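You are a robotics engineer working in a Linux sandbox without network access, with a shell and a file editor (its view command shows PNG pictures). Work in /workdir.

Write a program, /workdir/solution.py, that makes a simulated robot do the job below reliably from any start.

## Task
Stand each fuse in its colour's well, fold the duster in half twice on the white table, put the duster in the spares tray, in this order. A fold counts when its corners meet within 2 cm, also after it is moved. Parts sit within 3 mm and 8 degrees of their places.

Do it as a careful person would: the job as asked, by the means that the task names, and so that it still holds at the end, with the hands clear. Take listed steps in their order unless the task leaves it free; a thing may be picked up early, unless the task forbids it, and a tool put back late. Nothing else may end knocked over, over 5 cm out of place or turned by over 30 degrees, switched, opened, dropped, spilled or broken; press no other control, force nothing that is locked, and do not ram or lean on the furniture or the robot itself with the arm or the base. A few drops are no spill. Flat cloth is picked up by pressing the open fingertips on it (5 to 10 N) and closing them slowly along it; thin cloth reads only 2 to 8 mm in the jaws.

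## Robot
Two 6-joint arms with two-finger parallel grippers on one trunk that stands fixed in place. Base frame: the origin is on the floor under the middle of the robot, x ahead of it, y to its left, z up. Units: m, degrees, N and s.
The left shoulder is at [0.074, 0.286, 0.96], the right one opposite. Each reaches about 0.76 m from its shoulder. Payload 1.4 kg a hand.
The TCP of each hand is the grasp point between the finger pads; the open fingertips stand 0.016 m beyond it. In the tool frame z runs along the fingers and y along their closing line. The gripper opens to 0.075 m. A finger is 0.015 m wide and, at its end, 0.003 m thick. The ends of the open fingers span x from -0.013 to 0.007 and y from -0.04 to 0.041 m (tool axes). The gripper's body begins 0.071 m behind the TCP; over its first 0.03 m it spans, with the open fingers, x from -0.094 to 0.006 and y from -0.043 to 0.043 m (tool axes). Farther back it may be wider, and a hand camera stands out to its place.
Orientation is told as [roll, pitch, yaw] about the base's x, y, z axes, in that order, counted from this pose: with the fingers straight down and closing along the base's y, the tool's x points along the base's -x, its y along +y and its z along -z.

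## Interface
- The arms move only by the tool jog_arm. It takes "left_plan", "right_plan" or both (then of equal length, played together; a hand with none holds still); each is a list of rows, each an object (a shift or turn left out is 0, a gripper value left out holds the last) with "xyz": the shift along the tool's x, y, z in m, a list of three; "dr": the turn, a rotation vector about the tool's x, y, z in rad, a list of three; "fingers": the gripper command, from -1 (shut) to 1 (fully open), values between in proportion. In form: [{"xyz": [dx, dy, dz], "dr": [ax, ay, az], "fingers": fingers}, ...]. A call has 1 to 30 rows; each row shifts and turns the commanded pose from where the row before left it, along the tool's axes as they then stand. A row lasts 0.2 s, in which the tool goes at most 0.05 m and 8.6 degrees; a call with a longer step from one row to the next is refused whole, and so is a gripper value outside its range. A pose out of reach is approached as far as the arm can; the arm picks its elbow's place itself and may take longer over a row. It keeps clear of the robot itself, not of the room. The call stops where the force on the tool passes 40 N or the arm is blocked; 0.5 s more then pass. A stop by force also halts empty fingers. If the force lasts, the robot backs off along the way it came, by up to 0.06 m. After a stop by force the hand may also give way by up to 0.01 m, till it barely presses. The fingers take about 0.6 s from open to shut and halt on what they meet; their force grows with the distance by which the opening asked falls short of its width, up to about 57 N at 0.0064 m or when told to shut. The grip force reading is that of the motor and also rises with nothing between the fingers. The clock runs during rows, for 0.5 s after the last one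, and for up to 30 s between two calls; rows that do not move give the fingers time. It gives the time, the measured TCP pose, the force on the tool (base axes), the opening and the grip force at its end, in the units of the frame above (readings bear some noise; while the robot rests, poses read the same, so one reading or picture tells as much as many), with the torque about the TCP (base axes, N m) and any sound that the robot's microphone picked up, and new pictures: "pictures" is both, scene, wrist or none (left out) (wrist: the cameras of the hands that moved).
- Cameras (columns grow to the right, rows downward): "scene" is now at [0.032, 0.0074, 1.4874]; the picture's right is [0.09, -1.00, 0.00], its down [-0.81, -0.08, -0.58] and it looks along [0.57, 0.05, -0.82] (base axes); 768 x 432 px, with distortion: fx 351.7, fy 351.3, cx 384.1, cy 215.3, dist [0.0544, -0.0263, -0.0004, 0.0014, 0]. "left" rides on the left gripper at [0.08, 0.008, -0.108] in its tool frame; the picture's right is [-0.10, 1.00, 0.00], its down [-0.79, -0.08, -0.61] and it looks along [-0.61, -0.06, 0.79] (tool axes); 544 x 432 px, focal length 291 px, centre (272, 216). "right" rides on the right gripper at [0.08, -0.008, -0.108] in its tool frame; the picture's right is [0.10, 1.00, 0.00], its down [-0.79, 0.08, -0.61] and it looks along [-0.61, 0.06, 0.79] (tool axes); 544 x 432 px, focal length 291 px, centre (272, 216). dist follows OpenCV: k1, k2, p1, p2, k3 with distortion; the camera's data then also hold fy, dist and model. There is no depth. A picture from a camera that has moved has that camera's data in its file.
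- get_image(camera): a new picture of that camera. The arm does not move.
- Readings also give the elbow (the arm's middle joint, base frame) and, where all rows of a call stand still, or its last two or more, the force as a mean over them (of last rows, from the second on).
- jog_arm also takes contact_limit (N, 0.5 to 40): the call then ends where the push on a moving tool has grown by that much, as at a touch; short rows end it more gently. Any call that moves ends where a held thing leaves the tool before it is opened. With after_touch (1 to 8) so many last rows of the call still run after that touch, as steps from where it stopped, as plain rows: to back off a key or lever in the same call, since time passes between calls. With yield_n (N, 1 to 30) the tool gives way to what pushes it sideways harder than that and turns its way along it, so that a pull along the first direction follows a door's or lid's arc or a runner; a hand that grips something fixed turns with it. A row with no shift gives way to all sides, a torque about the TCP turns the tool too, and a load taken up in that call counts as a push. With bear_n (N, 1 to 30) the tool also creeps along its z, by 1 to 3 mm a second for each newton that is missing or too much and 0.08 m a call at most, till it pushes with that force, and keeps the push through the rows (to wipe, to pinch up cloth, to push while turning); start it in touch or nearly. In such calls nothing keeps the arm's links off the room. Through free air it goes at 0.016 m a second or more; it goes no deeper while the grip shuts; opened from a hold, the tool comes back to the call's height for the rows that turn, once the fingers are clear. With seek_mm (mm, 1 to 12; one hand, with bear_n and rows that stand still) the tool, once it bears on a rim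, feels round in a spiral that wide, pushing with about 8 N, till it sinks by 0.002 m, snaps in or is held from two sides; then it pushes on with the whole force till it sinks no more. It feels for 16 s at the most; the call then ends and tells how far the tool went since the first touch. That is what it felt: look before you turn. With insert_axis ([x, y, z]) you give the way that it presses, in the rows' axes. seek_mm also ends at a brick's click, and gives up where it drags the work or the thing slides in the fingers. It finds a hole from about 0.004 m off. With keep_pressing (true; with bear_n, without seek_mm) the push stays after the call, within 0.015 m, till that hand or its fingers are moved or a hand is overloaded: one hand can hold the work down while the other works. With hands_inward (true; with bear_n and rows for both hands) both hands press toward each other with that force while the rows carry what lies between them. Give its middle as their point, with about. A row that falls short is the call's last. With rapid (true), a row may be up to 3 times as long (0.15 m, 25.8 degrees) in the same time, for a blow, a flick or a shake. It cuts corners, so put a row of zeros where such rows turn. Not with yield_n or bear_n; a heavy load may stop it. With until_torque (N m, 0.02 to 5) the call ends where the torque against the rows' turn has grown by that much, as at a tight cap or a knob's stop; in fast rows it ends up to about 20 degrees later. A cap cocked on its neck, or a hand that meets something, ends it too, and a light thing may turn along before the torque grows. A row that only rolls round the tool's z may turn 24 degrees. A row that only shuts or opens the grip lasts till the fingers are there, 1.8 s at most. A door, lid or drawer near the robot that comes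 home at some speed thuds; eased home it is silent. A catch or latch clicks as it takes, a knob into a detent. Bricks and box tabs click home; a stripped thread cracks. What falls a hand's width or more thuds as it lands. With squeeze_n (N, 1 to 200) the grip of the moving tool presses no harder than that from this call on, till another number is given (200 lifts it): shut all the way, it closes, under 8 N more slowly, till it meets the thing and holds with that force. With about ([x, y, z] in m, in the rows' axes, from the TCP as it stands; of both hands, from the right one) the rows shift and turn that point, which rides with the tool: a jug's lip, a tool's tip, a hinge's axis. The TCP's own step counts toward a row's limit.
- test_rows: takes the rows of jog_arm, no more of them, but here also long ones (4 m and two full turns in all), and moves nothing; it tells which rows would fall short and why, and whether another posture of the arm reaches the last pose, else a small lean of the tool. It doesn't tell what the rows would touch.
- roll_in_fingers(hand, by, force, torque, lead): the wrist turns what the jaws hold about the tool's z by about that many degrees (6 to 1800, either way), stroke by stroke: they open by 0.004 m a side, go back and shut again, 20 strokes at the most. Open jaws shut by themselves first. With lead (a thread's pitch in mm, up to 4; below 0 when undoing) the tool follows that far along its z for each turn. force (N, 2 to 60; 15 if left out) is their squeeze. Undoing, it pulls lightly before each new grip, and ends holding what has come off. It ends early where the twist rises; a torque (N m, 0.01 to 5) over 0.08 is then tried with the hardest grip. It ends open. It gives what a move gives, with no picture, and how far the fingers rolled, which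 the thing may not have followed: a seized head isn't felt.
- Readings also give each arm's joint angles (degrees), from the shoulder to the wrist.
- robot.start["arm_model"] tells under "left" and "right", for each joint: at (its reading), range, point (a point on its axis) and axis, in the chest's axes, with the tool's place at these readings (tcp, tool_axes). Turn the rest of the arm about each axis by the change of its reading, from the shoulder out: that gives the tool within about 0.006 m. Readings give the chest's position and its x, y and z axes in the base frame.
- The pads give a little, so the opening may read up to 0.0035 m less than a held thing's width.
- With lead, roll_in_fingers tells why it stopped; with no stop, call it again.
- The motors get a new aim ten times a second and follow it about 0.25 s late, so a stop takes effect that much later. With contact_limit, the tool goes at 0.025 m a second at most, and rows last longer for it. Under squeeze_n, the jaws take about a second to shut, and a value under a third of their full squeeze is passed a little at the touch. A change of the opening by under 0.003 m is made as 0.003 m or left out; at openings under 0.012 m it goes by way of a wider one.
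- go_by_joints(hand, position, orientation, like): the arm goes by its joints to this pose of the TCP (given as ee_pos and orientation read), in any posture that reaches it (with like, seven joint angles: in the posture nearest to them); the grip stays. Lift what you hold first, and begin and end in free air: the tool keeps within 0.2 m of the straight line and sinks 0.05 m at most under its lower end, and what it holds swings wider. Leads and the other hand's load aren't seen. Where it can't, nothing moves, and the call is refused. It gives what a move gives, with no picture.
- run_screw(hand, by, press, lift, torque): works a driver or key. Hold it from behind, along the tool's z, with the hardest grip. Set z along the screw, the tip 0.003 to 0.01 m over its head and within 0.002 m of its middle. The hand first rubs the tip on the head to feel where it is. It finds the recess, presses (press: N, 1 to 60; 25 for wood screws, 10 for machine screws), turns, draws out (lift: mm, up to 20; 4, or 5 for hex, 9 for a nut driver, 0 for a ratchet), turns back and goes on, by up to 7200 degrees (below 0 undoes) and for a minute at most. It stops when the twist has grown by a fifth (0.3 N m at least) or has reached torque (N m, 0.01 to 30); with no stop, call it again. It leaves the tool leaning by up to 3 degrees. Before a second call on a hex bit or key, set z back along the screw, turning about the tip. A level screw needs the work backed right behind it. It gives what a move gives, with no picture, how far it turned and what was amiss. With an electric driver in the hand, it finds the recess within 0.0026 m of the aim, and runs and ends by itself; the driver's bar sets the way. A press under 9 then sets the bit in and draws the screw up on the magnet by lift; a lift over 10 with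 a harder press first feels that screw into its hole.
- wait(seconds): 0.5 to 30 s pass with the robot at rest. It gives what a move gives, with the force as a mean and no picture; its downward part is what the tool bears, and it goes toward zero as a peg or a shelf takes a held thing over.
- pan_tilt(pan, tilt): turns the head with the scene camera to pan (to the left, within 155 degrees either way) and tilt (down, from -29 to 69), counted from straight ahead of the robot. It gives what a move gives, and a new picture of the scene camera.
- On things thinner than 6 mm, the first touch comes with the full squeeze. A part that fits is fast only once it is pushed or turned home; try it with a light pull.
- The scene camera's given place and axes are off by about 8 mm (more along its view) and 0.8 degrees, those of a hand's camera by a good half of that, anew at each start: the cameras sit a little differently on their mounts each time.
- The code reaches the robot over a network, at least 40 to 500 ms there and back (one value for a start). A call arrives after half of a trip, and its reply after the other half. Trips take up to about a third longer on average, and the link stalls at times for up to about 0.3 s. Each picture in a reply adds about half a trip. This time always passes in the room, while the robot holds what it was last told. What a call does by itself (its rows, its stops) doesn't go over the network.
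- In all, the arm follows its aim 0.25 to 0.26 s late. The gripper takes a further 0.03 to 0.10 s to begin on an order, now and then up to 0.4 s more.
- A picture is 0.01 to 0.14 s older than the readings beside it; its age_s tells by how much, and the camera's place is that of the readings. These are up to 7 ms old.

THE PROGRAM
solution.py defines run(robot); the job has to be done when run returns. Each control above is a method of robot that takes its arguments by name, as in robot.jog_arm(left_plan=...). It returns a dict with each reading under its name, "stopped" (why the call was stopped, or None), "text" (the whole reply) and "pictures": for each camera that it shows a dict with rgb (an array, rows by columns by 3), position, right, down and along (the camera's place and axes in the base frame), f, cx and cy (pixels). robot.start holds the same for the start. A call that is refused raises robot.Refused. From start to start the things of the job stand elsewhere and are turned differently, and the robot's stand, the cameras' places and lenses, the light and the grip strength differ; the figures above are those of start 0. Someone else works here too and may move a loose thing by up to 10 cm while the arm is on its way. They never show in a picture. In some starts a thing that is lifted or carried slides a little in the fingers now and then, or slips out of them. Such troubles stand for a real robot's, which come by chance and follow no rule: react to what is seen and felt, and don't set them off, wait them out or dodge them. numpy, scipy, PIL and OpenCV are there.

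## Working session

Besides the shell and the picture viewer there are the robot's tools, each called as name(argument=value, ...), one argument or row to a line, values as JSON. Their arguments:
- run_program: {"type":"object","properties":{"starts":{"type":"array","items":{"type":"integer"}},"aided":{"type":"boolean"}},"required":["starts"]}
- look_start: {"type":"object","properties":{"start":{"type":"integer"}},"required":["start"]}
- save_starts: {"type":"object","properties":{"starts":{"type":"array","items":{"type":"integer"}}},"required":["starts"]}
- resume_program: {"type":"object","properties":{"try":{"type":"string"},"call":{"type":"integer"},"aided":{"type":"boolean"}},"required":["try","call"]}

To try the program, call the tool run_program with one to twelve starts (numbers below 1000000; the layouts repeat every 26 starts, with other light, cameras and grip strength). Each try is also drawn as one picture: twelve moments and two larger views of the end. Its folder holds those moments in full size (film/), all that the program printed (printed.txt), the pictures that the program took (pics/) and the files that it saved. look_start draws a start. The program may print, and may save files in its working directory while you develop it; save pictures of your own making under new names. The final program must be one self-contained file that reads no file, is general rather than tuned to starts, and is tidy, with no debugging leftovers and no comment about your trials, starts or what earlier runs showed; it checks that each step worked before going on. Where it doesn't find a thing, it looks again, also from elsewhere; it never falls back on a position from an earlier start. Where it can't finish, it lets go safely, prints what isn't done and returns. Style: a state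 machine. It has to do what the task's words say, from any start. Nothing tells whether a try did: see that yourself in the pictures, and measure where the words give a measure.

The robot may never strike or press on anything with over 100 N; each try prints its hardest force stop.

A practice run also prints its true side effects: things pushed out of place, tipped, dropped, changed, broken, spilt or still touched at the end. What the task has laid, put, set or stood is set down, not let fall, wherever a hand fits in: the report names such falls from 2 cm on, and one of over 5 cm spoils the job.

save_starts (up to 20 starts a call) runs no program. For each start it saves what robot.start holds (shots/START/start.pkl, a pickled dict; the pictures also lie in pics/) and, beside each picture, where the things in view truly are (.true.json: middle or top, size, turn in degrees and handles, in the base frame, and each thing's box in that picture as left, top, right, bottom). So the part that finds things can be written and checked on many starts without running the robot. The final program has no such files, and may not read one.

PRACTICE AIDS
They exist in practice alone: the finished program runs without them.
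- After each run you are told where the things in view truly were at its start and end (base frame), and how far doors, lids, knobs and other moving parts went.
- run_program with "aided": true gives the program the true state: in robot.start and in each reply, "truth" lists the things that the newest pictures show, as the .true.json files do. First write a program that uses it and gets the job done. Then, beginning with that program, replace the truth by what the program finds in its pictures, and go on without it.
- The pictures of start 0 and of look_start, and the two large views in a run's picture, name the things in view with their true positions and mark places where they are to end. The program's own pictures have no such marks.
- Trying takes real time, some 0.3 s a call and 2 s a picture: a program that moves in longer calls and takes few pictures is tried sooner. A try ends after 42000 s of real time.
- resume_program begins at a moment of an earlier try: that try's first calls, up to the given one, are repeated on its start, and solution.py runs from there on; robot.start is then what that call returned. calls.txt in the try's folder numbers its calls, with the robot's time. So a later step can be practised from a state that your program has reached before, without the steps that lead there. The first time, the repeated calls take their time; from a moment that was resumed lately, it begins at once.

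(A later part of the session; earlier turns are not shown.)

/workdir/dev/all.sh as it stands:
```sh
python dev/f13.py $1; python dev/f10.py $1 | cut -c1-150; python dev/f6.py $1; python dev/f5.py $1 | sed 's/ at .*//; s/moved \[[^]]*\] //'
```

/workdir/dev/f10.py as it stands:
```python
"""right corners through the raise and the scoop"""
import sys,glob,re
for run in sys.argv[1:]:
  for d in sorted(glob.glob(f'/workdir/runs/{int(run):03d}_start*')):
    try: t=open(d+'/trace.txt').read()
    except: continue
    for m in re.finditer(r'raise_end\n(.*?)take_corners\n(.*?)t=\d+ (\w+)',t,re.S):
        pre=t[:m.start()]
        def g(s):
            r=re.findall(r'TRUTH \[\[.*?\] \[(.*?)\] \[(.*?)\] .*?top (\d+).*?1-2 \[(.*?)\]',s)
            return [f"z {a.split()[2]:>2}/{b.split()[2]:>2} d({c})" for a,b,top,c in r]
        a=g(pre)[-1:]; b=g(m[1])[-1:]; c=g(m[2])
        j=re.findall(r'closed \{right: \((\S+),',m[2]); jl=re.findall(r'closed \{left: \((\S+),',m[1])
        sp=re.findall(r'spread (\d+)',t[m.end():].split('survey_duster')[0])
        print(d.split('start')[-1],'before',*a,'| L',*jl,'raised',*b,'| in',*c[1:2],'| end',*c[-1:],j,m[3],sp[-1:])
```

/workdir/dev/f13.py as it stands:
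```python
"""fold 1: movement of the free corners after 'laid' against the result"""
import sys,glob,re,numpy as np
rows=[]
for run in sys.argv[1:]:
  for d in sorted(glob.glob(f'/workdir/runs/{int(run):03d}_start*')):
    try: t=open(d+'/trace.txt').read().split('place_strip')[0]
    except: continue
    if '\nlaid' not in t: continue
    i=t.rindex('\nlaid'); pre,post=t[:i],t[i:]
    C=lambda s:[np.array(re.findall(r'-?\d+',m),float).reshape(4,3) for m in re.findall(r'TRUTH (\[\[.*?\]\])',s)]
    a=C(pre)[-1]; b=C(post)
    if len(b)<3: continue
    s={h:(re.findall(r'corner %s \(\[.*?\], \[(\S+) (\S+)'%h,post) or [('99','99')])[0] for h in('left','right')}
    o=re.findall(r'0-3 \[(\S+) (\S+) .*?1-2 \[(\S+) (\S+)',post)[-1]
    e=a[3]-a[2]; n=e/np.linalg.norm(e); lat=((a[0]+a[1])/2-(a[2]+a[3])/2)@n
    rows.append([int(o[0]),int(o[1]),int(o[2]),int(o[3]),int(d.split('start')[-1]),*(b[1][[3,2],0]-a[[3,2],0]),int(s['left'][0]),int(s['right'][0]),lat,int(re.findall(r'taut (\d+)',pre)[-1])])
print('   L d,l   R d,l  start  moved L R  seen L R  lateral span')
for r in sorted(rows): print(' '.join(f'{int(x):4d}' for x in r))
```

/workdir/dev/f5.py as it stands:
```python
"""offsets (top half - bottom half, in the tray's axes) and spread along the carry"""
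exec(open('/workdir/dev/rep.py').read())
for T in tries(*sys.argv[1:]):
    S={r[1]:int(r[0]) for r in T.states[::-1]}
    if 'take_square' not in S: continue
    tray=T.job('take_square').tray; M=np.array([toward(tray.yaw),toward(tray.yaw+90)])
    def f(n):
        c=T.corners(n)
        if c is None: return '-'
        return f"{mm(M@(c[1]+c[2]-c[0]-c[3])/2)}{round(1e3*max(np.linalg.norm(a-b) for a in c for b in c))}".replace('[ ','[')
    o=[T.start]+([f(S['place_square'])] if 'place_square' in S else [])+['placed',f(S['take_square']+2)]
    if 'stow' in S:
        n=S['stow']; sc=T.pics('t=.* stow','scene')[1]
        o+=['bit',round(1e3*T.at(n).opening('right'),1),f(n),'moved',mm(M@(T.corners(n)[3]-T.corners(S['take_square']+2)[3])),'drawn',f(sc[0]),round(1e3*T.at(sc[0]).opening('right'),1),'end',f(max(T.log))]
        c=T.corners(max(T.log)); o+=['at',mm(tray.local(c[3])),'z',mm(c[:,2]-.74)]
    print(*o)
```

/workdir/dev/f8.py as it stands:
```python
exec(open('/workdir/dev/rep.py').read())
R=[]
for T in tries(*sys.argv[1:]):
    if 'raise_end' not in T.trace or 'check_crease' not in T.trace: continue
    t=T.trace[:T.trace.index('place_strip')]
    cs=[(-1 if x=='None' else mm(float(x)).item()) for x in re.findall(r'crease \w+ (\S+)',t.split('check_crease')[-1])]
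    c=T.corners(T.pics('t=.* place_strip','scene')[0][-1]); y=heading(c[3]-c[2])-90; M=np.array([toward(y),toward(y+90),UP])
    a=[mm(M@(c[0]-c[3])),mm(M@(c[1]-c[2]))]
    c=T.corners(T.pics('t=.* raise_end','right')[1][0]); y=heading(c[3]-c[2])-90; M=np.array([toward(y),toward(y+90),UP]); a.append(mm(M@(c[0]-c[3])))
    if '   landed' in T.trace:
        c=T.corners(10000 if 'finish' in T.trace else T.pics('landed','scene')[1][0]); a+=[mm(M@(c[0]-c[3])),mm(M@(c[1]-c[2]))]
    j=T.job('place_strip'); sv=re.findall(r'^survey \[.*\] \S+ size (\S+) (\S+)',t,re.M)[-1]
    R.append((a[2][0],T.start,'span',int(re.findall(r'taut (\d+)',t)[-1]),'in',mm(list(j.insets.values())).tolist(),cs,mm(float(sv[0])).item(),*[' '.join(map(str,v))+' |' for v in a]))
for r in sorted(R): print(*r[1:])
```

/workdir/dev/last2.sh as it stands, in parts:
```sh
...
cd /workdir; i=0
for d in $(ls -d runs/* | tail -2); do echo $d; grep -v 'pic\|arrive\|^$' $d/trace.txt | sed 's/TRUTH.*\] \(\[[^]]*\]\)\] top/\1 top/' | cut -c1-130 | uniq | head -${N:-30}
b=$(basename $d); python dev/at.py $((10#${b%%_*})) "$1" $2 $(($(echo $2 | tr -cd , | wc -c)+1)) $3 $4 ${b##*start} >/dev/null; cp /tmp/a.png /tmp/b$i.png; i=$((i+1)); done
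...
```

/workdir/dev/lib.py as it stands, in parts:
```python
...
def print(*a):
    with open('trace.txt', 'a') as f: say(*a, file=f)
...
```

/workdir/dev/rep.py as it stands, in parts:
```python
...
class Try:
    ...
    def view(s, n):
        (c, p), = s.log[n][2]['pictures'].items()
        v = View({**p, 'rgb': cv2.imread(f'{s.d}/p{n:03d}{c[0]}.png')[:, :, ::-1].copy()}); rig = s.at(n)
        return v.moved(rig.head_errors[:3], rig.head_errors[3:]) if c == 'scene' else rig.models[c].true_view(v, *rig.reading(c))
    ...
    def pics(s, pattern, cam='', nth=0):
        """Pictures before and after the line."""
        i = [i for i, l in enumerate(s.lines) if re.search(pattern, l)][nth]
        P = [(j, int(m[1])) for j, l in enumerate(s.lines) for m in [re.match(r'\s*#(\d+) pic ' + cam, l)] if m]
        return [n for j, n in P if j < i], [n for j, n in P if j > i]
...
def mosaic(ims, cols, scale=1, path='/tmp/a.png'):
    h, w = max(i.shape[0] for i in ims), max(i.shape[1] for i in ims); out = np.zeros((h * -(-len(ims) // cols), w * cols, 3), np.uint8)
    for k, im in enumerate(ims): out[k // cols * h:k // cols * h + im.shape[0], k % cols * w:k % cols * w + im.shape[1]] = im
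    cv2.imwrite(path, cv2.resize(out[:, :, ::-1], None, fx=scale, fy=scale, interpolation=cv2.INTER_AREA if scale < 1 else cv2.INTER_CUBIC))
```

run_program(
  starts=[685,687,688,690,694,695,703,705,706,707,708,710],
  aided=true,
)

```text
start 685: the program ran to its end; ended at 331 s after 168 calls; force stops 0; side effects: none; picture: runs/069_start685/film.png
truly, at the start (base frame, m): green spare fuse middle [0.271, -0.331, 0.769], turned -81.0 degrees; red spare fuse middle [0.283, -0.128, 0.769], turned -116.0 degrees; blue spare fuse middle [0.303, -0.453, 0.769], turned -103.0 degrees; yellow spare fuse middle [0.26, -0.198, 0.769], turned -113.0 degrees; white spare fuse middle [0.3, -0.408, 0.769], turned -74.0 degrees; duster middle [0.437, 0.182, 0.762], its own corners [[0.376, 0.267, 0.741], [0.359, 0.138, 0.768], [0.42, 0.08, 0.741], [0.542, 0.303, 0.741]], 29% lying open; white table top [0.5, -0.024, 0.74], turned -82.0 degrees; spares tray top [0.538, -0.321, 0.744], turned -82.0 degrees; spares tray middle [0.507, -0.326, 0.755], turned -82.0 degrees
truly, at the end (base frame, m): green spare fuse middle [0.271, -0.331, 0.769], turned -81.0 degrees; red spare fuse middle [0.283, -0.128, 0.769], turned -116.0 degrees; blue spare fuse middle [0.303, -0.453, 0.769], turned -103.0 degrees; yellow spare fuse middle [0.26, -0.198, 0.769], turned -113.0 degrees; white spare fuse middle [0.3, -0.408, 0.769], turned -74.0 degrees; duster middle [0.537, -0.328, 0.749], its own corners [[0.445, -0.247, 0.747], [0.446, -0.245, 0.747], [0.442, -0.249, 0.755], [0.445, -0.249, 0.745]], 26% lying open; white table top [0.5, -0.024, 0.74], turned -82.0 degrees; spares tray top [0.538, -0.321, 0.744], turned -82.0 degrees; spares tray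 middle [0.507, -0.326, 0.755], turned -82.0 degrees
The job is done.

start 687: the program ran to its end; ended at 312 s after 168 calls; force stops 0; side effects: none; picture: runs/069_start687/film.png
truly, at the start (base frame, m): green spare fuse middle [0.34, -0.308, 0.769], turned -90.0 degrees; red spare fuse middle [0.375, -0.114, 0.769], turned -90.0 degrees; blue spare fuse middle [0.396, -0.472, 0.769], turned -76.0 degrees; yellow spare fuse middle [0.33, -0.229, 0.769], turned -88.0 degrees; white spare fuse middle [0.348, -0.383, 0.769], turned -77.0 degrees; duster middle [0.446, 0.207, 0.762], its own corners [[0.376, 0.285, 0.741], [0.373, 0.155, 0.768], [0.44, 0.104, 0.741], [0.538, 0.338, 0.741]], 29% lying open; white table top [0.529, 0.009, 0.74], turned -76.0 degrees; spares tray top [0.597, -0.283, 0.744], turned -76.0 degrees; spares tray middle [0.567, -0.291, 0.755], turned -76.0 degrees
truly, at the end (base frame, m): green spare fuse middle [0.34, -0.308, 0.769], turned -90.0 degrees; red spare fuse middle [0.375, -0.114, 0.769], turned -90.0 degrees; blue spare fuse middle [0.396, -0.472, 0.769], turned -76.0 degrees; yellow spare fuse middle [0.33, -0.229, 0.769], turned -88.0 degrees; white spare fuse middle [0.348, -0.383, 0.769], turned -77.0 degrees; duster middle [0.594, -0.301, 0.75], its own corners [[0.506, -0.219, 0.747], [0.509, -0.206, 0.746], [0.507, -0.213, 0.749], [0.507, -0.22, 0.745]], 25% lying open; white table top [0.529, 0.009, 0.74], turned -76.0 degrees; spares tray top [0.597, -0.283, 0.744], turned -76.0 degrees; spares tray middle [0.567, -0.291, 0.755], turned -76.0 degrees
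The job is done.

start 688: the program ran to its end; ended at 344 s after 191 calls; force stops 0; side effects: none; picture: runs/069_start688/film.png
truly, at the start (base frame, m): green spare fuse middle [0.278, -0.248, 0.769], turned -93.0 degrees; red spare fuse middle [0.289, -0.133, 0.769], turned -97.0 degrees; blue spare fuse middle [0.327, -0.425, 0.769], turned -71.0 degrees; yellow spare fuse middle [0.294, -0.201, 0.769], turned -89.0 degrees; white spare fuse middle [0.289, -0.311, 0.769], turned -88.0 degrees; duster middle [0.431, 0.251, 0.762], its own corners [[0.367, 0.334, 0.741], [0.355, 0.205, 0.768], [0.417, 0.148, 0.741], [0.533, 0.374, 0.741]], 29% lying open; white table top [0.499, 0.047, 0.74], turned -80.0 degrees; spares tray top [0.545, -0.249, 0.744], turned -80.0 degrees; spares tray middle [0.514, -0.254, 0.755], turned -80.0 degrees
truly, at the end (base frame, m): green spare fuse middle [0.278, -0.248, 0.769], turned -93.0 degrees; red spare fuse middle [0.289, -0.133, 0.769], turned -97.0 degrees; blue spare fuse middle [0.327, -0.425, 0.769], turned -71.0 degrees; yellow spare fuse middle [0.294, -0.201, 0.769], turned -89.0 degrees; white spare fuse middle [0.289, -0.311, 0.769], turned -88.0 degrees; duster middle [0.535, -0.252, 0.749], its own corners [[0.437, -0.181, 0.746], [0.434, -0.179, 0.748], [0.434, -0.181, 0.75], [0.439, -0.184, 0.745]], 26% lying open; white table top [0.499, 0.047, 0.74], turned -80.0 degrees; spares tray top [0.545, -0.249, 0.744], turned -80.0 degrees; spares tray middle [0.514, -0.254, 0.755], turned -80.0 degrees
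The job is done.

start 690: the program ran to its end; ended at 303 s after 170 calls; force stops 0; side effects: none; picture: runs/069_start690/film.png
truly, at the start (base frame, m): green spare fuse middle [0.334, -0.312, 0.769], turned -83.0 degrees; red spare fuse middle [0.346, -0.11, 0.769], turned -68.0 degrees; blue spare fuse middle [0.347, -0.473, 0.769], turned -62.0 degrees; yellow spare fuse middle [0.302, -0.183, 0.769], turned -58.0 degrees; white spare fuse middle [0.328, -0.248, 0.769], turned -64.0 degrees; duster middle [0.449, 0.201, 0.762], its own corners [[0.383, 0.283, 0.741], [0.373, 0.154, 0.768], [0.437, 0.098, 0.741], [0.548, 0.327, 0.741]], 29% lying open; white table top [0.521, -0.001, 0.74], turned -79.0 degrees; spares tray top [0.574, -0.296, 0.744], turned -79.0 degrees; spares tray middle [0.543, -0.302, 0.755], turned -79.0 degrees
truly, at the end (base frame, m): green spare fuse middle [0.334, -0.312, 0.769], turned -83.0 degrees; red spare fuse middle [0.346, -0.11, 0.769], turned -68.0 degrees; blue spare fuse middle [0.347, -0.473, 0.769], turned -62.0 degrees; yellow spare fuse middle [0.302, -0.183, 0.769], turned -58.0 degrees; white spare fuse middle [0.328, -0.248, 0.769], turned -64.0 degrees; duster middle [0.567, -0.303, 0.748], its own corners [[0.477, -0.221, 0.747], [0.476, -0.219, 0.748], [0.478, -0.222, 0.756], [0.478, -0.222, 0.745]], 26% lying open; white table top [0.521, -0.001, 0.74], turned -79.0 degrees; spares tray top [0.574, -0.296, 0.744], turned -79.0 degrees; spares tray middle [0.543, -0.302, 0.755], turned -79.0 degrees
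The job is done.

start 694: the program ran to its end; ended at 324 s after 171 calls; force stops 0; side effects: none; picture: runs/069_start694/film.png
truly, at the start (base frame, m): green spare fuse middle [0.299, -0.283, 0.769], turned -80.0 degrees; red spare fuse middle [0.252, -0.119, 0.769], turned -88.0 degrees; blue spare fuse middle [0.326, -0.393, 0.769], turned -78.0 degrees; yellow spare fuse middle [0.278, -0.201, 0.769], turned -99.0 degrees; white spare fuse middle [0.311, -0.342, 0.769], turned -83.0 degrees; duster middle [0.422, 0.238, 0.762], its own corners [[0.356, 0.319, 0.741], [0.347, 0.189, 0.768], [0.411, 0.135, 0.741], [0.52, 0.364, 0.741]], 29% lying open; white table top [0.496, 0.036, 0.74], turned -79.0 degrees; spares tray top [0.551, -0.259, 0.744], turned -79.0 degrees; spares tray middle [0.521, -0.265, 0.755], turned -79.0 degrees
truly, at the end (base frame, m): green spare fuse middle [0.299, -0.283, 0.769], turned -80.0 degrees; red spare fuse middle [0.252, -0.119, 0.769], turned -88.0 degrees; blue spare fuse middle [0.326, -0.393, 0.769], turned -78.0 degrees; yellow spare fuse middle [0.278, -0.201, 0.769], turned -99.0 degrees; white spare fuse middle [0.311, -0.342, 0.769], turned -83.0 degrees; duster middle [0.545, -0.264, 0.749], its own corners [[0.455, -0.186, 0.746], [0.448, -0.185, 0.746], [0.443, -0.189, 0.751], [0.453, -0.19, 0.745]], 26% lying open; white table top [0.496, 0.036, 0.74], turned -79.0 degrees; spares tray top [0.551, -0.259, 0.744], turned -79.0 degrees; spares tray middle [0.521, -0.265, 0.755], turned -79.0 degrees
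The job is done.

start 695: the program ran to its end; ended at 391 s after 207 calls; force stops 0; side effects: none; picture: runs/069_start695/film.png
truly, at the start (base frame, m): green spare fuse middle [0.291, -0.306, 0.769], turned -87.0 degrees; red spare fuse middle [0.353, -0.138, 0.769], turned -96.0 degrees; blue spare fuse middle [0.422, -0.507, 0.769], turned -84.0 degrees; yellow spare fuse middle [0.283, -0.181, 0.769], turned -100.0 degrees; white spare fuse middle [0.318, -0.396, 0.769], turned -75.0 degrees; duster middle [0.466, 0.178, 0.762], its own corners [[0.407, 0.265, 0.741], [0.388, 0.136, 0.768], [0.448, 0.077, 0.741], [0.573, 0.297, 0.741]], 29% lying open; white table top [0.525, -0.028, 0.74], turned -83.0 degrees; spares tray top [0.558, -0.326, 0.744], turned -83.0 degrees; spares tray middle [0.527, -0.33, 0.755], turned -83.0 degrees
truly, at the end (base frame, m): green spare fuse middle [0.291, -0.306, 0.769], turned -87.0 degrees; red spare fuse middle [0.353, -0.138, 0.769], turned -96.0 degrees; blue spare fuse middle [0.422, -0.507, 0.769], turned -84.0 degrees; yellow spare fuse middle [0.283, -0.181, 0.769], turned -100.0 degrees; white spare fuse middle [0.318, -0.396, 0.769], turned -75.0 degrees; duster middle [0.554, -0.329, 0.749], its own corners [[0.484, -0.234, 0.747], [0.488, -0.228, 0.747], [0.476, -0.233, 0.756], [0.47, -0.234, 0.745]], 26% lying open; white table top [0.525, -0.028, 0.74], turned -83.0 degrees; spares tray top [0.558, -0.326, 0.744], turned -83.0 degrees; spares tray middle [0.527, -0.33, 0.755], turned -83.0 degrees
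The job is done.

start 703: the program ran to its end; ended at 325 s after 171 calls; force stops 0; side effects: none; picture: runs/069_start703/film.png
truly, at the start (base frame, m): green spare fuse middle [0.306, -0.33, 0.769], turned -76.0 degrees; red spare fuse middle [0.301, -0.127, 0.769], turned -52.0 degrees; blue spare fuse middle [0.342, -0.467, 0.769], turned -68.0 degrees; yellow spare fuse middle [0.304, -0.233, 0.769], turned -93.0 degrees; white spare fuse middle [0.323, -0.42, 0.769], turned -92.0 degrees; duster middle [0.469, 0.184, 0.762], its own corners [[0.407, 0.269, 0.741], [0.392, 0.139, 0.768], [0.453, 0.082, 0.741], [0.573, 0.306, 0.741]], 29% lying open; white table top [0.533, -0.021, 0.74], turned -81.0 degrees; spares tray top [0.574, -0.318, 0.744], turned -81.0 degrees; spares tray middle [0.544, -0.323, 0.755], turned -81.0 degrees
truly, at the end (base frame, m): green spare fuse middle [0.306, -0.33, 0.769], turned -76.0 degrees; red spare fuse middle [0.301, -0.127, 0.769], turned -52.0 degrees; blue spare fuse middle [0.342, -0.467, 0.769], turned -68.0 degrees; yellow spare fuse middle [0.304, -0.233, 0.769], turned -93.0 degrees; white spare fuse middle [0.323, -0.42, 0.769], turned -92.0 degrees; duster middle [0.565, -0.333, 0.749], its own corners [[0.483, -0.241, 0.75], [0.492, -0.236, 0.749], [0.49, -0.237, 0.756], [0.482, -0.244, 0.748]], 25% lying open; white table top [0.533, -0.021, 0.74], turned -81.0 degrees; spares tray top [0.574, -0.318, 0.744], turned -81.0 degrees; spares tray middle [0.544, -0.323, 0.755], turned -81.0 degrees
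The job is done.

start 705: the program ran to its end; ended at 366 s after 169 calls; force stops 0; side effects: none; picture: runs/069_start705/film.png
truly, at the start (base frame, m): green spare fuse middle [0.298, -0.284, 0.769], turned -94.0 degrees; red spare fuse middle [0.269, -0.168, 0.769], turned -86.0 degrees; blue spare fuse middle [0.311, -0.423, 0.769], turned -100.0 degrees; yellow spare fuse middle [0.285, -0.218, 0.769], turned -92.0 degrees; white spare fuse middle [0.3, -0.333, 0.769], turned -75.0 degrees; duster middle [0.479, 0.199, 0.762], its own corners [[0.423, 0.288, 0.741], [0.398, 0.16, 0.768], [0.455, 0.098, 0.741], [0.592, 0.312, 0.741]], 29% lying open; white table top [0.527, -0.01, 0.74], turned -86.0 degrees; spares tray top [0.545, -0.31, 0.744], turned -86.0 degrees; spares tray middle [0.514, -0.312, 0.755], turned -86.0 degrees
truly, at the end (base frame, m): green spare fuse middle [0.298, -0.284, 0.769], turned -94.0 degrees; red spare fuse middle [0.269, -0.168, 0.769], turned -86.0 degrees; blue spare fuse middle [0.311, -0.423, 0.769], turned -100.0 degrees; yellow spare fuse middle [0.285, -0.218, 0.769], turned -92.0 degrees; white spare fuse middle [0.3, -0.333, 0.769], turned -75.0 degrees; duster middle [0.544, -0.319, 0.751], its own corners [[0.449, -0.257, 0.756], [0.462, -0.256, 0.751], [0.454, -0.244, 0.755], [0.45, -0.254, 0.756]], 25% lying open; white table top [0.527, -0.01, 0.74], turned -86.0 degrees; spares tray top [0.545, -0.31, 0.744], turned -86.0 degrees; spares tray middle [0.514, -0.312, 0.755], turned -86.0 degrees
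The job is done.

start 706: the program ran to its end; ended at 333 s after 187 calls; force stops 0; side effects: none; picture: runs/069_start706/film.png
truly, at the start (base frame, m): green spare fuse middle [0.323, -0.283, 0.769], turned -110.0 degrees; red spare fuse middle [0.284, -0.19, 0.769], turned -66.0 degrees; blue spare fuse middle [0.373, -0.461, 0.769], turned -56.0 degrees; yellow spare fuse middle [0.292, -0.111, 0.769], turned -104.0 degrees; white spare fuse middle [0.33, -0.337, 0.769], turned -80.0 degrees; duster middle [0.428, 0.215, 0.762], its own corners [[0.36, 0.296, 0.741], [0.353, 0.166, 0.768], [0.418, 0.112, 0.741], [0.524, 0.343, 0.741]], 29% lying open; white table top [0.504, 0.014, 0.74], turned -78.0 degrees; spares tray top [0.563, -0.28, 0.744], turned -78.0 degrees; spares tray middle [0.532, -0.286, 0.755], turned -78.0 degrees
truly, at the end (base frame, m): green spare fuse middle [0.323, -0.283, 0.769], turned -110.0 degrees; red spare fuse middle [0.284, -0.19, 0.769], turned -66.0 degrees; blue spare fuse middle [0.373, -0.461, 0.769], turned -56.0 degrees; yellow spare fuse middle [0.292, -0.111, 0.769], turned -104.0 degrees; white spare fuse middle [0.33, -0.337, 0.769], turned -80.0 degrees; duster middle [0.56, -0.293, 0.751], its own corners [[0.471, -0.218, 0.746], [0.478, -0.187, 0.745], [0.474, -0.207, 0.754], [0.488, -0.204, 0.745]], 26% lying open; white table top [0.504, 0.014, 0.74], turned -78.0 degrees; spares tray top [0.563, -0.28, 0.744], turned -78.0 degrees; spares tray middle [0.532, -0.286, 0.755], turned -78.0 degrees
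The job is done.

start 707: the program ran to its end; ended at 379 s after 209 calls; force stops 0; side effects: none; picture: runs/069_start707/film.png
truly, at the start (base frame, m): green spare fuse middle [0.278, -0.343, 0.769], turned -86.0 degrees; red spare fuse middle [0.401, -0.155, 0.769], turned -119.0 degrees; blue spare fuse middle [0.302, -0.462, 0.769], turned -82.0 degrees; yellow spare fuse middle [0.286, -0.249, 0.769], turned -69.0 degrees; white spare fuse middle [0.277, -0.414, 0.769], turned -82.0 degrees; duster middle [0.454, 0.16, 0.762], its own corners [[0.396, 0.248, 0.741], [0.374, 0.119, 0.768], [0.433, 0.059, 0.741], [0.563, 0.277, 0.741]], 29% lying open; white table top [0.508, -0.048, 0.74], turned -84.0 degrees; spares tray top [0.534, -0.346, 0.744], turned -84.0 degrees; spares tray middle [0.503, -0.35, 0.755], turned -84.0 degrees
truly, at the end (base frame, m): green spare fuse middle [0.278, -0.343, 0.769], turned -86.0 degrees; red spare fuse middle [0.389, -0.19, 0.751], turned 162.0 degrees; blue spare fuse middle [0.302, -0.462, 0.769], turned -82.0 degrees; yellow spare fuse middle [0.286, -0.249, 0.769], turned -69.0 degrees; white spare fuse middle [0.277, -0.414, 0.769], turned -82.0 degrees; duster middle [0.536, -0.364, 0.75], its own corners [[0.448, -0.289, 0.747], [0.47, -0.245, 0.745], [0.457, -0.288, 0.75], [0.448, -0.289, 0.745]], 28% lying open; white table top [0.508, -0.048, 0.74], turned -84.0 degrees; spares tray top [0.534, -0.347, 0.744], turned -84.0 degrees; spares tray middle [0.503, -0.35, 0.755], turned -84.0 degrees
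Not done: stand the fuses in their wells; fold the duster twice; put the duster in the tray

start 708: the program ran to its end; ended at 355 s after 200 calls; force stops 0; side effects: none; picture: runs/069_start708/film.png
truly, at the start (base frame, m): green spare fuse middle [0.244, -0.33, 0.769], turned -75.0 degrees; red spare fuse middle [0.279, -0.18, 0.769], turned -113.0 degrees; blue spare fuse middle [0.249, -0.452, 0.769], turned -67.0 degrees; yellow spare fuse middle [0.251, -0.22, 0.769], turned -80.0 degrees; white spare fuse middle [0.25, -0.405, 0.769], turned -85.0 degrees; duster middle [0.451, 0.155, 0.762], its own corners [[0.396, 0.244, 0.741], [0.37, 0.117, 0.768], [0.426, 0.054, 0.741], [0.565, 0.267, 0.741]], 29% lying open; white table top [0.497, -0.055, 0.74], turned -86.0 degrees; spares tray top [0.511, -0.355, 0.744], turned -86.0 degrees; spares tray middle [0.48, -0.357, 0.755], turned -86.0 degrees
truly, at the end (base frame, m): green spare fuse middle [0.244, -0.33, 0.769], turned -75.0 degrees; red spare fuse middle [0.279, -0.18, 0.769], turned -113.0 degrees; blue spare fuse middle [0.249, -0.452, 0.769], turned -67.0 degrees; yellow spare fuse middle [0.251, -0.22, 0.769], turned -80.0 degrees; white spare fuse middle [0.25, -0.405, 0.769], turned -85.0 degrees; duster middle [0.508, -0.361, 0.75], its own corners [[0.417, -0.283, 0.748], [0.424, -0.269, 0.747], [0.417, -0.275, 0.753], [0.413, -0.28, 0.747]], 25% lying open; white table top [0.497, -0.055, 0.74], turned -86.0 degrees; spares tray top [0.511, -0.355, 0.744], turned -86.0 degrees; spares tray middle [0.48, -0.357, 0.755], turned -86.0 degrees
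The job is done.

start 710: the program ran to its end; ended at 313 s after 176 calls; force stops 0; side effects: none; picture: runs/069_start710/film.png
truly, at the start (base frame, m): green spare fuse middle [0.317, -0.218, 0.769], turned -60.0 degrees; red spare fuse middle [0.285, -0.092, 0.769], turned -85.0 degrees; blue spare fuse middle [0.364, -0.336, 0.769], turned -61.0 degrees; yellow spare fuse middle [0.292, -0.139, 0.769], turned -83.0 degrees; white spare fuse middle [0.337, -0.283, 0.769], turned -91.0 degrees; duster middle [0.402, 0.316, 0.762], its own corners [[0.329, 0.391, 0.741], [0.331, 0.261, 0.768], [0.4, 0.212, 0.741], [0.488, 0.45, 0.741]], 29% lying open; white table top [0.493, 0.121, 0.74], turned -74.0 degrees; spares tray top [0.575, -0.167, 0.744], turned -74.0 degrees; spares tray middle [0.545, -0.176, 0.755], turned -74.0 degrees
truly, at the end (base frame, m): green spare fuse middle [0.317, -0.218, 0.769], turned -60.0 degrees; red spare fuse middle [0.285, -0.092, 0.769], turned -85.0 degrees; blue spare fuse middle [0.364, -0.336, 0.769], turned -61.0 degrees; yellow spare fuse middle [0.292, -0.139, 0.769], turned -83.0 degrees; white spare fuse middle [0.337, -0.283, 0.769], turned -91.0 degrees; duster middle [0.571, -0.176, 0.749], its own corners [[0.477, -0.101, 0.747], [0.454, -0.117, 0.745], [0.461, -0.116, 0.751], [0.479, -0.103, 0.745]], 26% lying open; white table top [0.493, 0.121, 0.74], turned -74.0 degrees; spares tray top [0.575, -0.167, 0.744], turned -74.0 degrees; spares tray middle [0.545, -0.176, 0.755], turned -74.0 degrees
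The job is done.
```

```bash
cd /workdir && sh dev/all.sh 69
```

```text
   L d,l   R d,l  start  moved L R  seen L R  lateral span
 -18  -11    3    2  706   15  -18   -8  -10    5  344
  -3    2   13   -2  710   18  -25  -11  -21   15  338
  -1    5    5    5  687   13  -18   -7  -10   17  337
   0    3    7    5  690   13  -17  -19  -17    5  339
   0    4    7    4  688   10  -12  -13  -12    6  336
   0    5    1    6  703    4  -11  -21   -5   20  347
   0    7   10    3  685   11  -19   -4  -17   16  341
   2    6    6    4  707    4  -17  -26  -18   21  345
   9    5    0   13  708   14  -18  -17  -12   10  361
  13    2    5    5  694   11  -11  -20  -13   -8  341
  17    7   14    5  695    5  -10  -16  -13    9  340
  21    1    4    6  705    6   -7  -15   -4    6  339
685 before z 10/ 1 d(8 7 9) | L 8.7 raised z 23/15 d(7 12 8) | in z 24/15 d(8 10 9) | end z 27/29 d(6 7 -2) ['2.7'] fold_over ['13']
687 before z 11/ 1 d(5 6 10) | L 5.2 raised z  7/ 1 d(5 6 6) | in z  7/ 1 d(4 6 6) | end z 29/31 d(8 -12 -2) ['2.5'] fold_over ['19']
688 before z  9/ 1 d(5 8 8) | L 7.3 raised z 20/14 d(6 9 6) | in z 28/29 d(4 6 -1) | end z 28/29 d(4 6 -1) ['2.6'] fold_over ['9']
690 before z 11/ 1 d(5 6 10) | L 6.3 raised z 18/ 6 d(3 8 12) | in z 36/29 d(7 10 7) | end z 34/34 d(3 5 0) ['2.4'] fold_over ['11']
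694 before z 11/ 1 d(3 7 10) | L 7.6 raised z 12/ 1 d(4 8 11) | in z 12/ 1 d(4 8 11) | end z 30/30 d(3 5 0) ['2.6'] fold_over ['8']
695 before z 10/ 1 d(10 8 9) | L 12.2 raised z 14/ 1 d(11 10 13) | in z 13/ 4 d(9 11 9) | end z 28/34 d(12 6 -6) ['2.5'] fold_over ['23']
703 before z 11/ 1 d(-2 9 10) | L 6.3 raised z 11/ 2 d(1 9 9) | in z 11/ 3 d(1 9 8) | end z 30/30 d(2 6 0) ['2.6'] fold_over ['17']
705 before z  9/ 1 d(2 7 8) | L 2.5 raised z  9/ 1 d(10 8 8) | in z  9/ 1 d(8 8 8) | end z 27/30 d(9 4 -3) ['2.5'] fold_over ['16']
706 before z 11/ 1 d(3 2 10) | L 2.6 raised z 18/ 9 d(10 5 9) | in z 17/ 7 d(9 5 10) | end z 28/27 d(6 2 1) ['2.9'] fold_over ['28']
707 before z 10/ 1 d(5 7 9) | L 2.4 raised z 12/ 1 d(13 8 11) | in z 30/25 d(22 1 5) | end z 20/26 d(18 -1 -6) ['2.6'] fold_over ['17']
708 before z 11/ 1 d(-4 13 10) | L 2.6 raised z 37/36 d(3 12 1) | in z 37/36 d(2 12 1) | end z 20/21 d(1 7 -1) ['2.6'] fold_over ['19']
710 before z 11/ 1 d(11 1 10) | L 5 raised z  8/ 1 d(-2 3 7) | in z 32/ 1 d(-4 -11 31) | end z 35/20 d(-1 -18 15) ['2.5'] fold_over ['28']
685 shift (16 -5) seen 24 jaw 2.7 inset (23 16) tip (30 -31) slid (0 0) fin (-1 -8) spread 13 z (6) yaw 17 size (191 186)
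687 shift (25 -8) seen 20 jaw 2.5 inset (30 18) tip (36 -37) slid (-7 1) fin (4 12) spread 19 z (7) yaw 12 size (193 194)
688 shift (21 -9) seen 29 jaw 2.6 inset (19 11) tip (19 -18) slid (-8 16) fin (0 6) spread 9 z (6) yaw 13 size (192 188)
690 shift (18 -6) seen 21 jaw 2.4 inset (28 9) tip (25 -19) slid (-7 11) fin (4 1) spread 11 z (10) yaw 11 size (188 188)
694 shift (21 -12) seen 18 jaw 2.6 inset (27 3) tip (19 -18) slid (-1 0) fin (-4 3) spread 8 z (6) yaw 15 size (188 189)
695 shift (20 -6) seen 22 jaw 2.3 inset (33 -2) tip (47 -18) slid (0 0) fin (7 5) spread 23 z (16) yaw 17 size (206 193)
703 shift (12 -7) seen 11 jaw 2.6 inset (33 29) tip (42 -34) slid (-4 3) fin (12 9) spread 17 z (11) yaw 14 size (196 194)
705 shift (13 -15) seen 13 jaw 2.5 inset (30 24) tip (32 -31) slid (-3 2) fin (9 0) spread 16 z (13) yaw 17 size (194 183)
706 shift (15 -10) seen 19 jaw 2.9 inset (34 33) tip (31 -53) slid (-2 1) fin (-6 -8) spread 28 z (5) yaw 11 size (193 180)
707 shift (13 -12) seen 13 jaw 2.6 inset (21 12) tip (31 -22) slid (0 0) fin (13 -2) spread 17 z (11) yaw 19 size (188 188)
708 shift (13 0) seen 13 jaw 2.6 inset (21 15) tip (31 -30) slid (-1 0) fin (10 -4) spread 19 z (12) yaw 14 size (188 181)
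710 shift (41 -11) seen 37 jaw 2.5 inset (43 -1) tip (44 -34) slid (-31 36) fin (-19 -15) spread 28 z (14) yaw 18 size (201 189)
685 [1 -8]13 placed [0 -8]12 bit 4.6 [-1 -6]11 drawn [-1  1]10 4.2 end [-1  1]10
687 [4 12]19 placed [4 13]19 bit 3.4 [4 13]20 drawn [4 8]14 3.4 end [4 9]14
688 [-1  6]9 placed [0 6]10 bit 6.9 [-1  6]10 drawn [-3  1]6 6.6 end [-4  3]8
690 [4 1]11 placed [3 1]10 bit 5.9 [3 1]10 drawn [0 1]10 5.9 end [0 1]11
694 [-4  3]8 placed [-4  3]8 bit 6.3 [-4  3]8 drawn [-8  0]14 6.3 end [-8  3]13
695 [6 6]23 placed [7 5]24 bit 3.6 [7 5]24 drawn [7 -1]28 3.6 end [5 3]19
703 [10 10]17 placed [11 10]18 bit 3.7 [11 10]18 drawn [9 4]11 3.7 end [9 5]13
705 [9 2]16 placed [10  1]19 bit 3.8 [10  1]19 drawn [9 4]14 3.8 end [9 5]15
706 [-6 -8]28 placed [ 1 -10]30 bit 3.2 [0 -9]29 drawn [-1 11]33 3.2 end [-1 14]32
707 [13  1]17 placed [13 -1]18 bit 2.9 [13 -1]18 drawn [17 15]48 2.9 end [17 21]49
708 [10 -2]19 placed [8 -1]21 bit 3.3 [10 -1]21 drawn [6 10]16 3.3 end [6 9]16
710 [-19 -16]28 placed [-20 -14]29 bit 6.2 [-20 -14]29 drawn [-22 -12]29 5.9 end [-24  -9]29
```

```bash
cd /workdir && cp -r src /tmp/src_069 && python dev/f8.py 69 | cut -c1-150; for s in 706 695; do echo $s; sed -n '/ pinch_edge/,/place_strip/p' runs/069_start$s/trace.txt | sed '/place_strip/q' | grep "taut\|laid\|crease \|aimed\|corner\|survey " | cut -c1-110; done
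```

```text
706 span 344 in [28, 12] [186, 183] 191 -17 -13 3 | 3 2 10 | -19 -12 1 | -20 -10 1 | 8 19 -9 |
710 span 338 in [28, 12] [178, 188] 189 -3 2 3 | 13 0 9 | -4 2 1 | -1 2 2 | -7 1 -6 |
687 span 337 in [28, 12] [182, 190] 190 -1 5 8 | 5 5 11 | -1 4 8 | -1 1 2 | 4 6 -3 |
685 span 341 in [28, 12] [180, 183] 185 -1 7 2 | 10 4 9 | 0 6 1 | 1 2 2 | 5 3 -8 |
690 span 339 in [28, 12] [180, 187] 186 0 3 5 | 7 5 14 | 0 2 8 | -1 1 2 | -1 3 -8 |
707 span 345 in [28, 12] [180, 188] 187 1 6 5 | 5 5 10 | 0 6 3 | -1 5 4 | 8 2 -7 |
688 span 336 in [36, 12] [182, 187] 187 0 4 5 | 7 5 9 | 1 4 1 | -1 3 1 | 1 2 -2 |
703 span 347 in [28, 12] [177, 192] 191 0 5 4 | 1 6 8 | 1 6 5 | 2 3 2 | 2 0 -7 |
708 span 361 in [44, 12] [181, 188] 187 8 6 -1 | -1 13 9 | 2 2 0 | 3 -4 1 | 8 4 -6 |
694 span 341 in [28, 12] [184, 186] 186 12 5 5 | 4 6 13 | 8 4 4 | 3 4 1 | 6 3 -5 |
695 span 340 in [44, 12] [196, 194] 194 16 10 1 | 13 6 9 | 16 8 3 | 13 -4 2 | 13 2 -9 |
705 span 339 in [28, 12] [179, 186] 186 20 6 6 | 3 7 12 | 19 6 6 | -2 -3 0 | 5 -14 -4 |
706
  corner left ([286.6 345.6 738.7], [-7 8 0], 3, 0.9214)
  corner right ([425 -1.7 742], [-0 -2 0], 18, 0.8079)
taut 344 (1.7, 1.7)
laid [0.3327 0.1762 0.7422] 1.189 0.3616 0.002726
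  corner left ([332.5 372.9 740.7], [-8 12 0], 0, 0.7069)
  corner right ([315.6 -6.8 741.4], [-10 2 0], 0, 0.8397)
   aimed {left: [369.9 345.8 763.4], right: [333.5 3.9 762.6]} 
   crease left 0.186
   crease scene 0.1831
survey [0.3179 -0.0096 0.7422] -1.873 size 0.1906 0.3735 1.005
695
  corner left ([289.8 377.5 743.6], [-8 -20 0], 0, 0.9517)
  corner right ([325.4 16.8 737.9], [-19 -10 0], 0, 0.8757)
taut 340 (1.7, 1.3)
laid [0.3357 0.198 0.7396] -3.05 0.3665 0.006986
  corner left None
  corner right ([299.4 8.4 738.6], [-15 -6 0], 0, 0.7812)
  corner left ([338.8 373.1 742.2], [-18 -9 0], 0, 0.3928)
   aimed {left: [375.8 342.7 765.2], right: [317.9 17.4 761.6]} 
   crease left 0.1883
   crease scene 0.1901
taut 339 (1.7, 1.3)
laid [0.3207 0.2017 0.7396] -1.623 0.3706 0.007048
  corner left None
  corner right ([289.4 10.3 738.6], [-15 -7 0], 0, 0.7603)
  corner left ([316.3 375.8 742.2], [-21 -10 0], 0, 0.3386)
   aimed {left: [362.6 346.7 763.8], right: [307.4 19.4 764.3]} 
   crease left 0.1951
   crease scene 0.1936
taut 340 (1.7, 1.3)
laid [0.3169 0.1987 0.7396] -1.403 0.3676 0.005784
  corner left None
  corner right ([287.9 7.1 738.6], [-13 -7 0], 0, 0.8149)
  corner left None
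  corner left None
  corner left ([316.4 373.8 742.2], [-16 -9 0], 0, 0.4444)
   aimed {left: [371.9 343.6 760.7], right: [304.7 13.7 762]} 
   crease left 0.1962
   crease scene 0.1944
survey [0.2928 0.012 0.7396] -5.474 size 0.1935 0.3897 1.011
```

```bash
cd /workdir && python dev/at.py 69 'crease left@-1' -2 6 0.6 60,20,500,330 706 695 705 694 690 710; cp /tmp/a.png /tmp/b.png; python dev/at.py 69 'place_strip' 1 6 0.6 60,20,500,330 706 695 705 694 690 710; cp /tmp/a.png /tmp/c.png;  python dev/at.py 69 '^   end ' -1,1,2 6 0.6 60,20,500,330 710 687; python -c "
import cv2,numpy as np;cv2.imwrite('/tmp/a.png',np.vstack([cv2.imread(f'/tmp/{k}.png') for k in 'bca']))"
```

```text
(186, 1584, 3)
(186, 1584, 3)
(186, 1584, 3)
```

View /tmp/a.png

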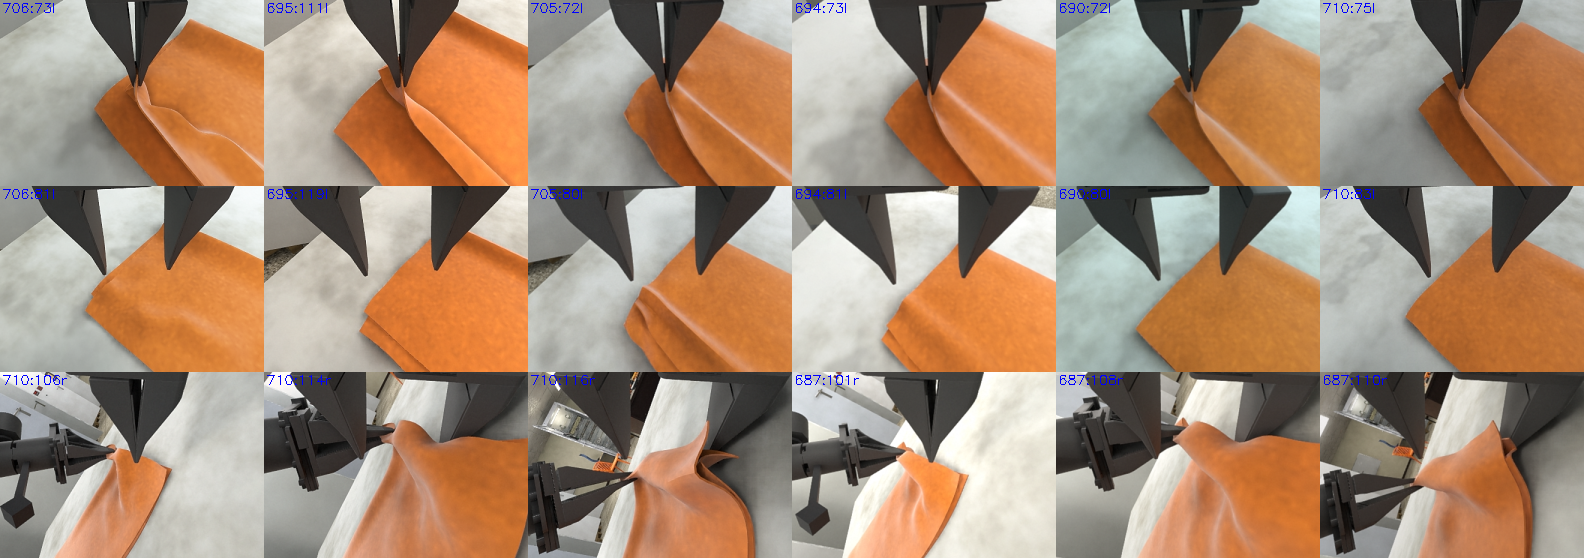

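```bash
cd /workdir && cat > dev/f14.py <<'E'
"""fold 1: held corners at the last stages against the result"""
import sys,glob,re,numpy as np
rows=[]
for run in sys.argv[1:]:
  for d in sorted(glob.glob(f'/workdir/runs/{int(run):03d}_start*')):
    try: t=open(d+'/trace.txt').read().split('place_strip')[0]
    except: continue
    if '\nlaid' not in t: continue
    i=t.rindex('\nlaid'); post=t[i:]
    if 'aimed' not in post: continue
    C=lambda s:[np.array(re.findall(r'-?\d+',m),float).reshape(4,3) for m in re.findall(r'TRUTH (\[\[.*?\]\])',s)]
    def off(c):
        n=c[3]-c[2]; n[2]=0; n/=np.linalg.norm(n); M=np.array([[n[1],-n[0],0],n]); return [*(M@(c[0]-c[3])),*(M@(c[1]-c[2]))]
    try: a=C(post.split('aimed')[0]); f=off(C(post)[-1])
    except: continue
    if len(a)<2 or abs(f[1])>40: continue
    rows.append([*f,*off(a[0]),*off(a[-1]),int(run),int(d.split('start')[-1]),t.count('\nlaid')])
R=np.array(rows); np.set_printoptions(linewidth=150,suppress=True)
print('final Ld Ll Rd Rl | at 124 | aimed')
for name,m in (('over',R[:,0]<-8),('good',(R[:,0]>=-8)&(R[:,0]<7)),('plus',(R[:,0]>=7)&(R[:,0]<30))):
    print(name,m.sum(),R[m,:12].mean(0).round(),'\n     sd',R[m,:12].std(0).round())
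print(R[R[:,0]<-8].round().astype(int))
lat=(R[:,9]+R[:,11])/2
for lo,hi in ((-30,-8),(-8,-5),(-5,-2),(-2,1),(1,30)):
    m=(lat>=lo)&(lat<hi); print(lo,hi,m.sum(),'over',(R[m,0]<-8).sum(),R[m,:4].mean(0).round())
E
python dev/f14.py 53 54 55 56 57 58 59 60 61 62 63 64 65 66 67 68 69
```

```text
final Ld Ll Rd Rl | at 124 | aimed
over 15 [-16.  -4.   1.   2. 105.  -8. 111.  18.  34. -12.  21.  14.] 
     sd [ 6.  4. 10.  3. 13.  6.  9.  6.  8.  6.  7.  4.]
good 61 [ -1.   4.   6.   5. 117.  -6. 113.  17.  36.  -7.  23.  14.] 
     sd [3. 3. 3. 3. 8. 7. 7. 6. 7. 5. 3. 4.]
plus 21 [ 13.   4.   4.   7. 118. -10. 108.  13.  41. -10.  23.  11.] 
     sd [ 6.  4.  4.  3. 10.  7.  6.  5. 11.  5.  4.  4.]
[[-15   4 -10   5 113  -9 109  11  26  -2  19  10  53 339   1]
 [-31  -8  -8   5 117 -11 106  11  24  -6  10  11  53 344   1]
 [-25  -2 -12   3 104 -10 104  17  36 -17  28  23  62 375   1]
 [ -9  -3   6   0 113 -12 115  10  34  -7  18   5  63 421   1]
 [-10  -4   8   0  95  -9 101  20  33 -19  27  10  64 449   1]
 [ -9   1   7   4 110  -1 118  26  35  -9  22  19  64 462   1]
 [-16  -5  -5   3 113 -10 115  18  38 -11  12  15  65 523   4]
 [-13  -7  12   1 108   3 116  21  33  -7  27  14  66 550   1]
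 [-19  -6   7  -1  98  -9 115  24  30 -19  23  13  66 554   1]
 [-14   2 -24  12  65 -17  88  25  14 -20   6  19  66 557   2]
 [-10  -4   8   1  97 -17 107  11  37 -16  27  11  66 558   2]
 [-16  -1   9   1 101   2 119  26  39 -12  24  17  67 573   1]
 [-15  -7   7   0 118 -14 120  16  49 -15  26  13  67 603   2]
 [-19  -9   9   0  97  -1 122  29  38  -7  27  14  68 664   1]
 [-17 -13   3   2 122 -12 109  11  44  -8  25  10  69 706   1]]
-30 -8 0 over 0 [nan nan nan nan]
-8 -5 1 over 0 [11. -1.  7.  4.]
-5 -2 10 over 3 [-1.  0.  7.  3.]
-2 1 19 over 3 [1. 3. 3. 5.]
1 30 68 over 9 [0. 3. 5. 6.]/workdir/dev/f14.py:25: RuntimeWarning: Mean of empty slice.
  m=(lat>=lo)&(lat<hi); print(lo,hi,m.sum(),'over',(R[m,0]<-8).sum(),R[m,:4].mean(0).round())
numpy/_core/_methods.py:136: RuntimeWarning: invalid value encountered in divide
  ret = um.true_divide(
```

```bash
cd /workdir && cat > /tmp/v.py <<'E'
exec(open('/workdir/dev/rep.py').read())
ims=[]
for run,s in ((69,706),(67,603),(69,695),(69,690)):
    T=Try(run,s)
    ns=[T.pics('t=.* pinch_edge','scene')[0][-1],T.pics('^laid','scene',-1)[0][-1],T.pics('crease scene','scene',-1)[0][-1],T.pics('crease scene','scene',-1)[1][0]]
    for n in ns: ims.append(T.view(n).rgb[60:330,130:470])
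mosaic(ims,4,1.0)
E
python /tmp/v.py
```

```text
(no output)
```

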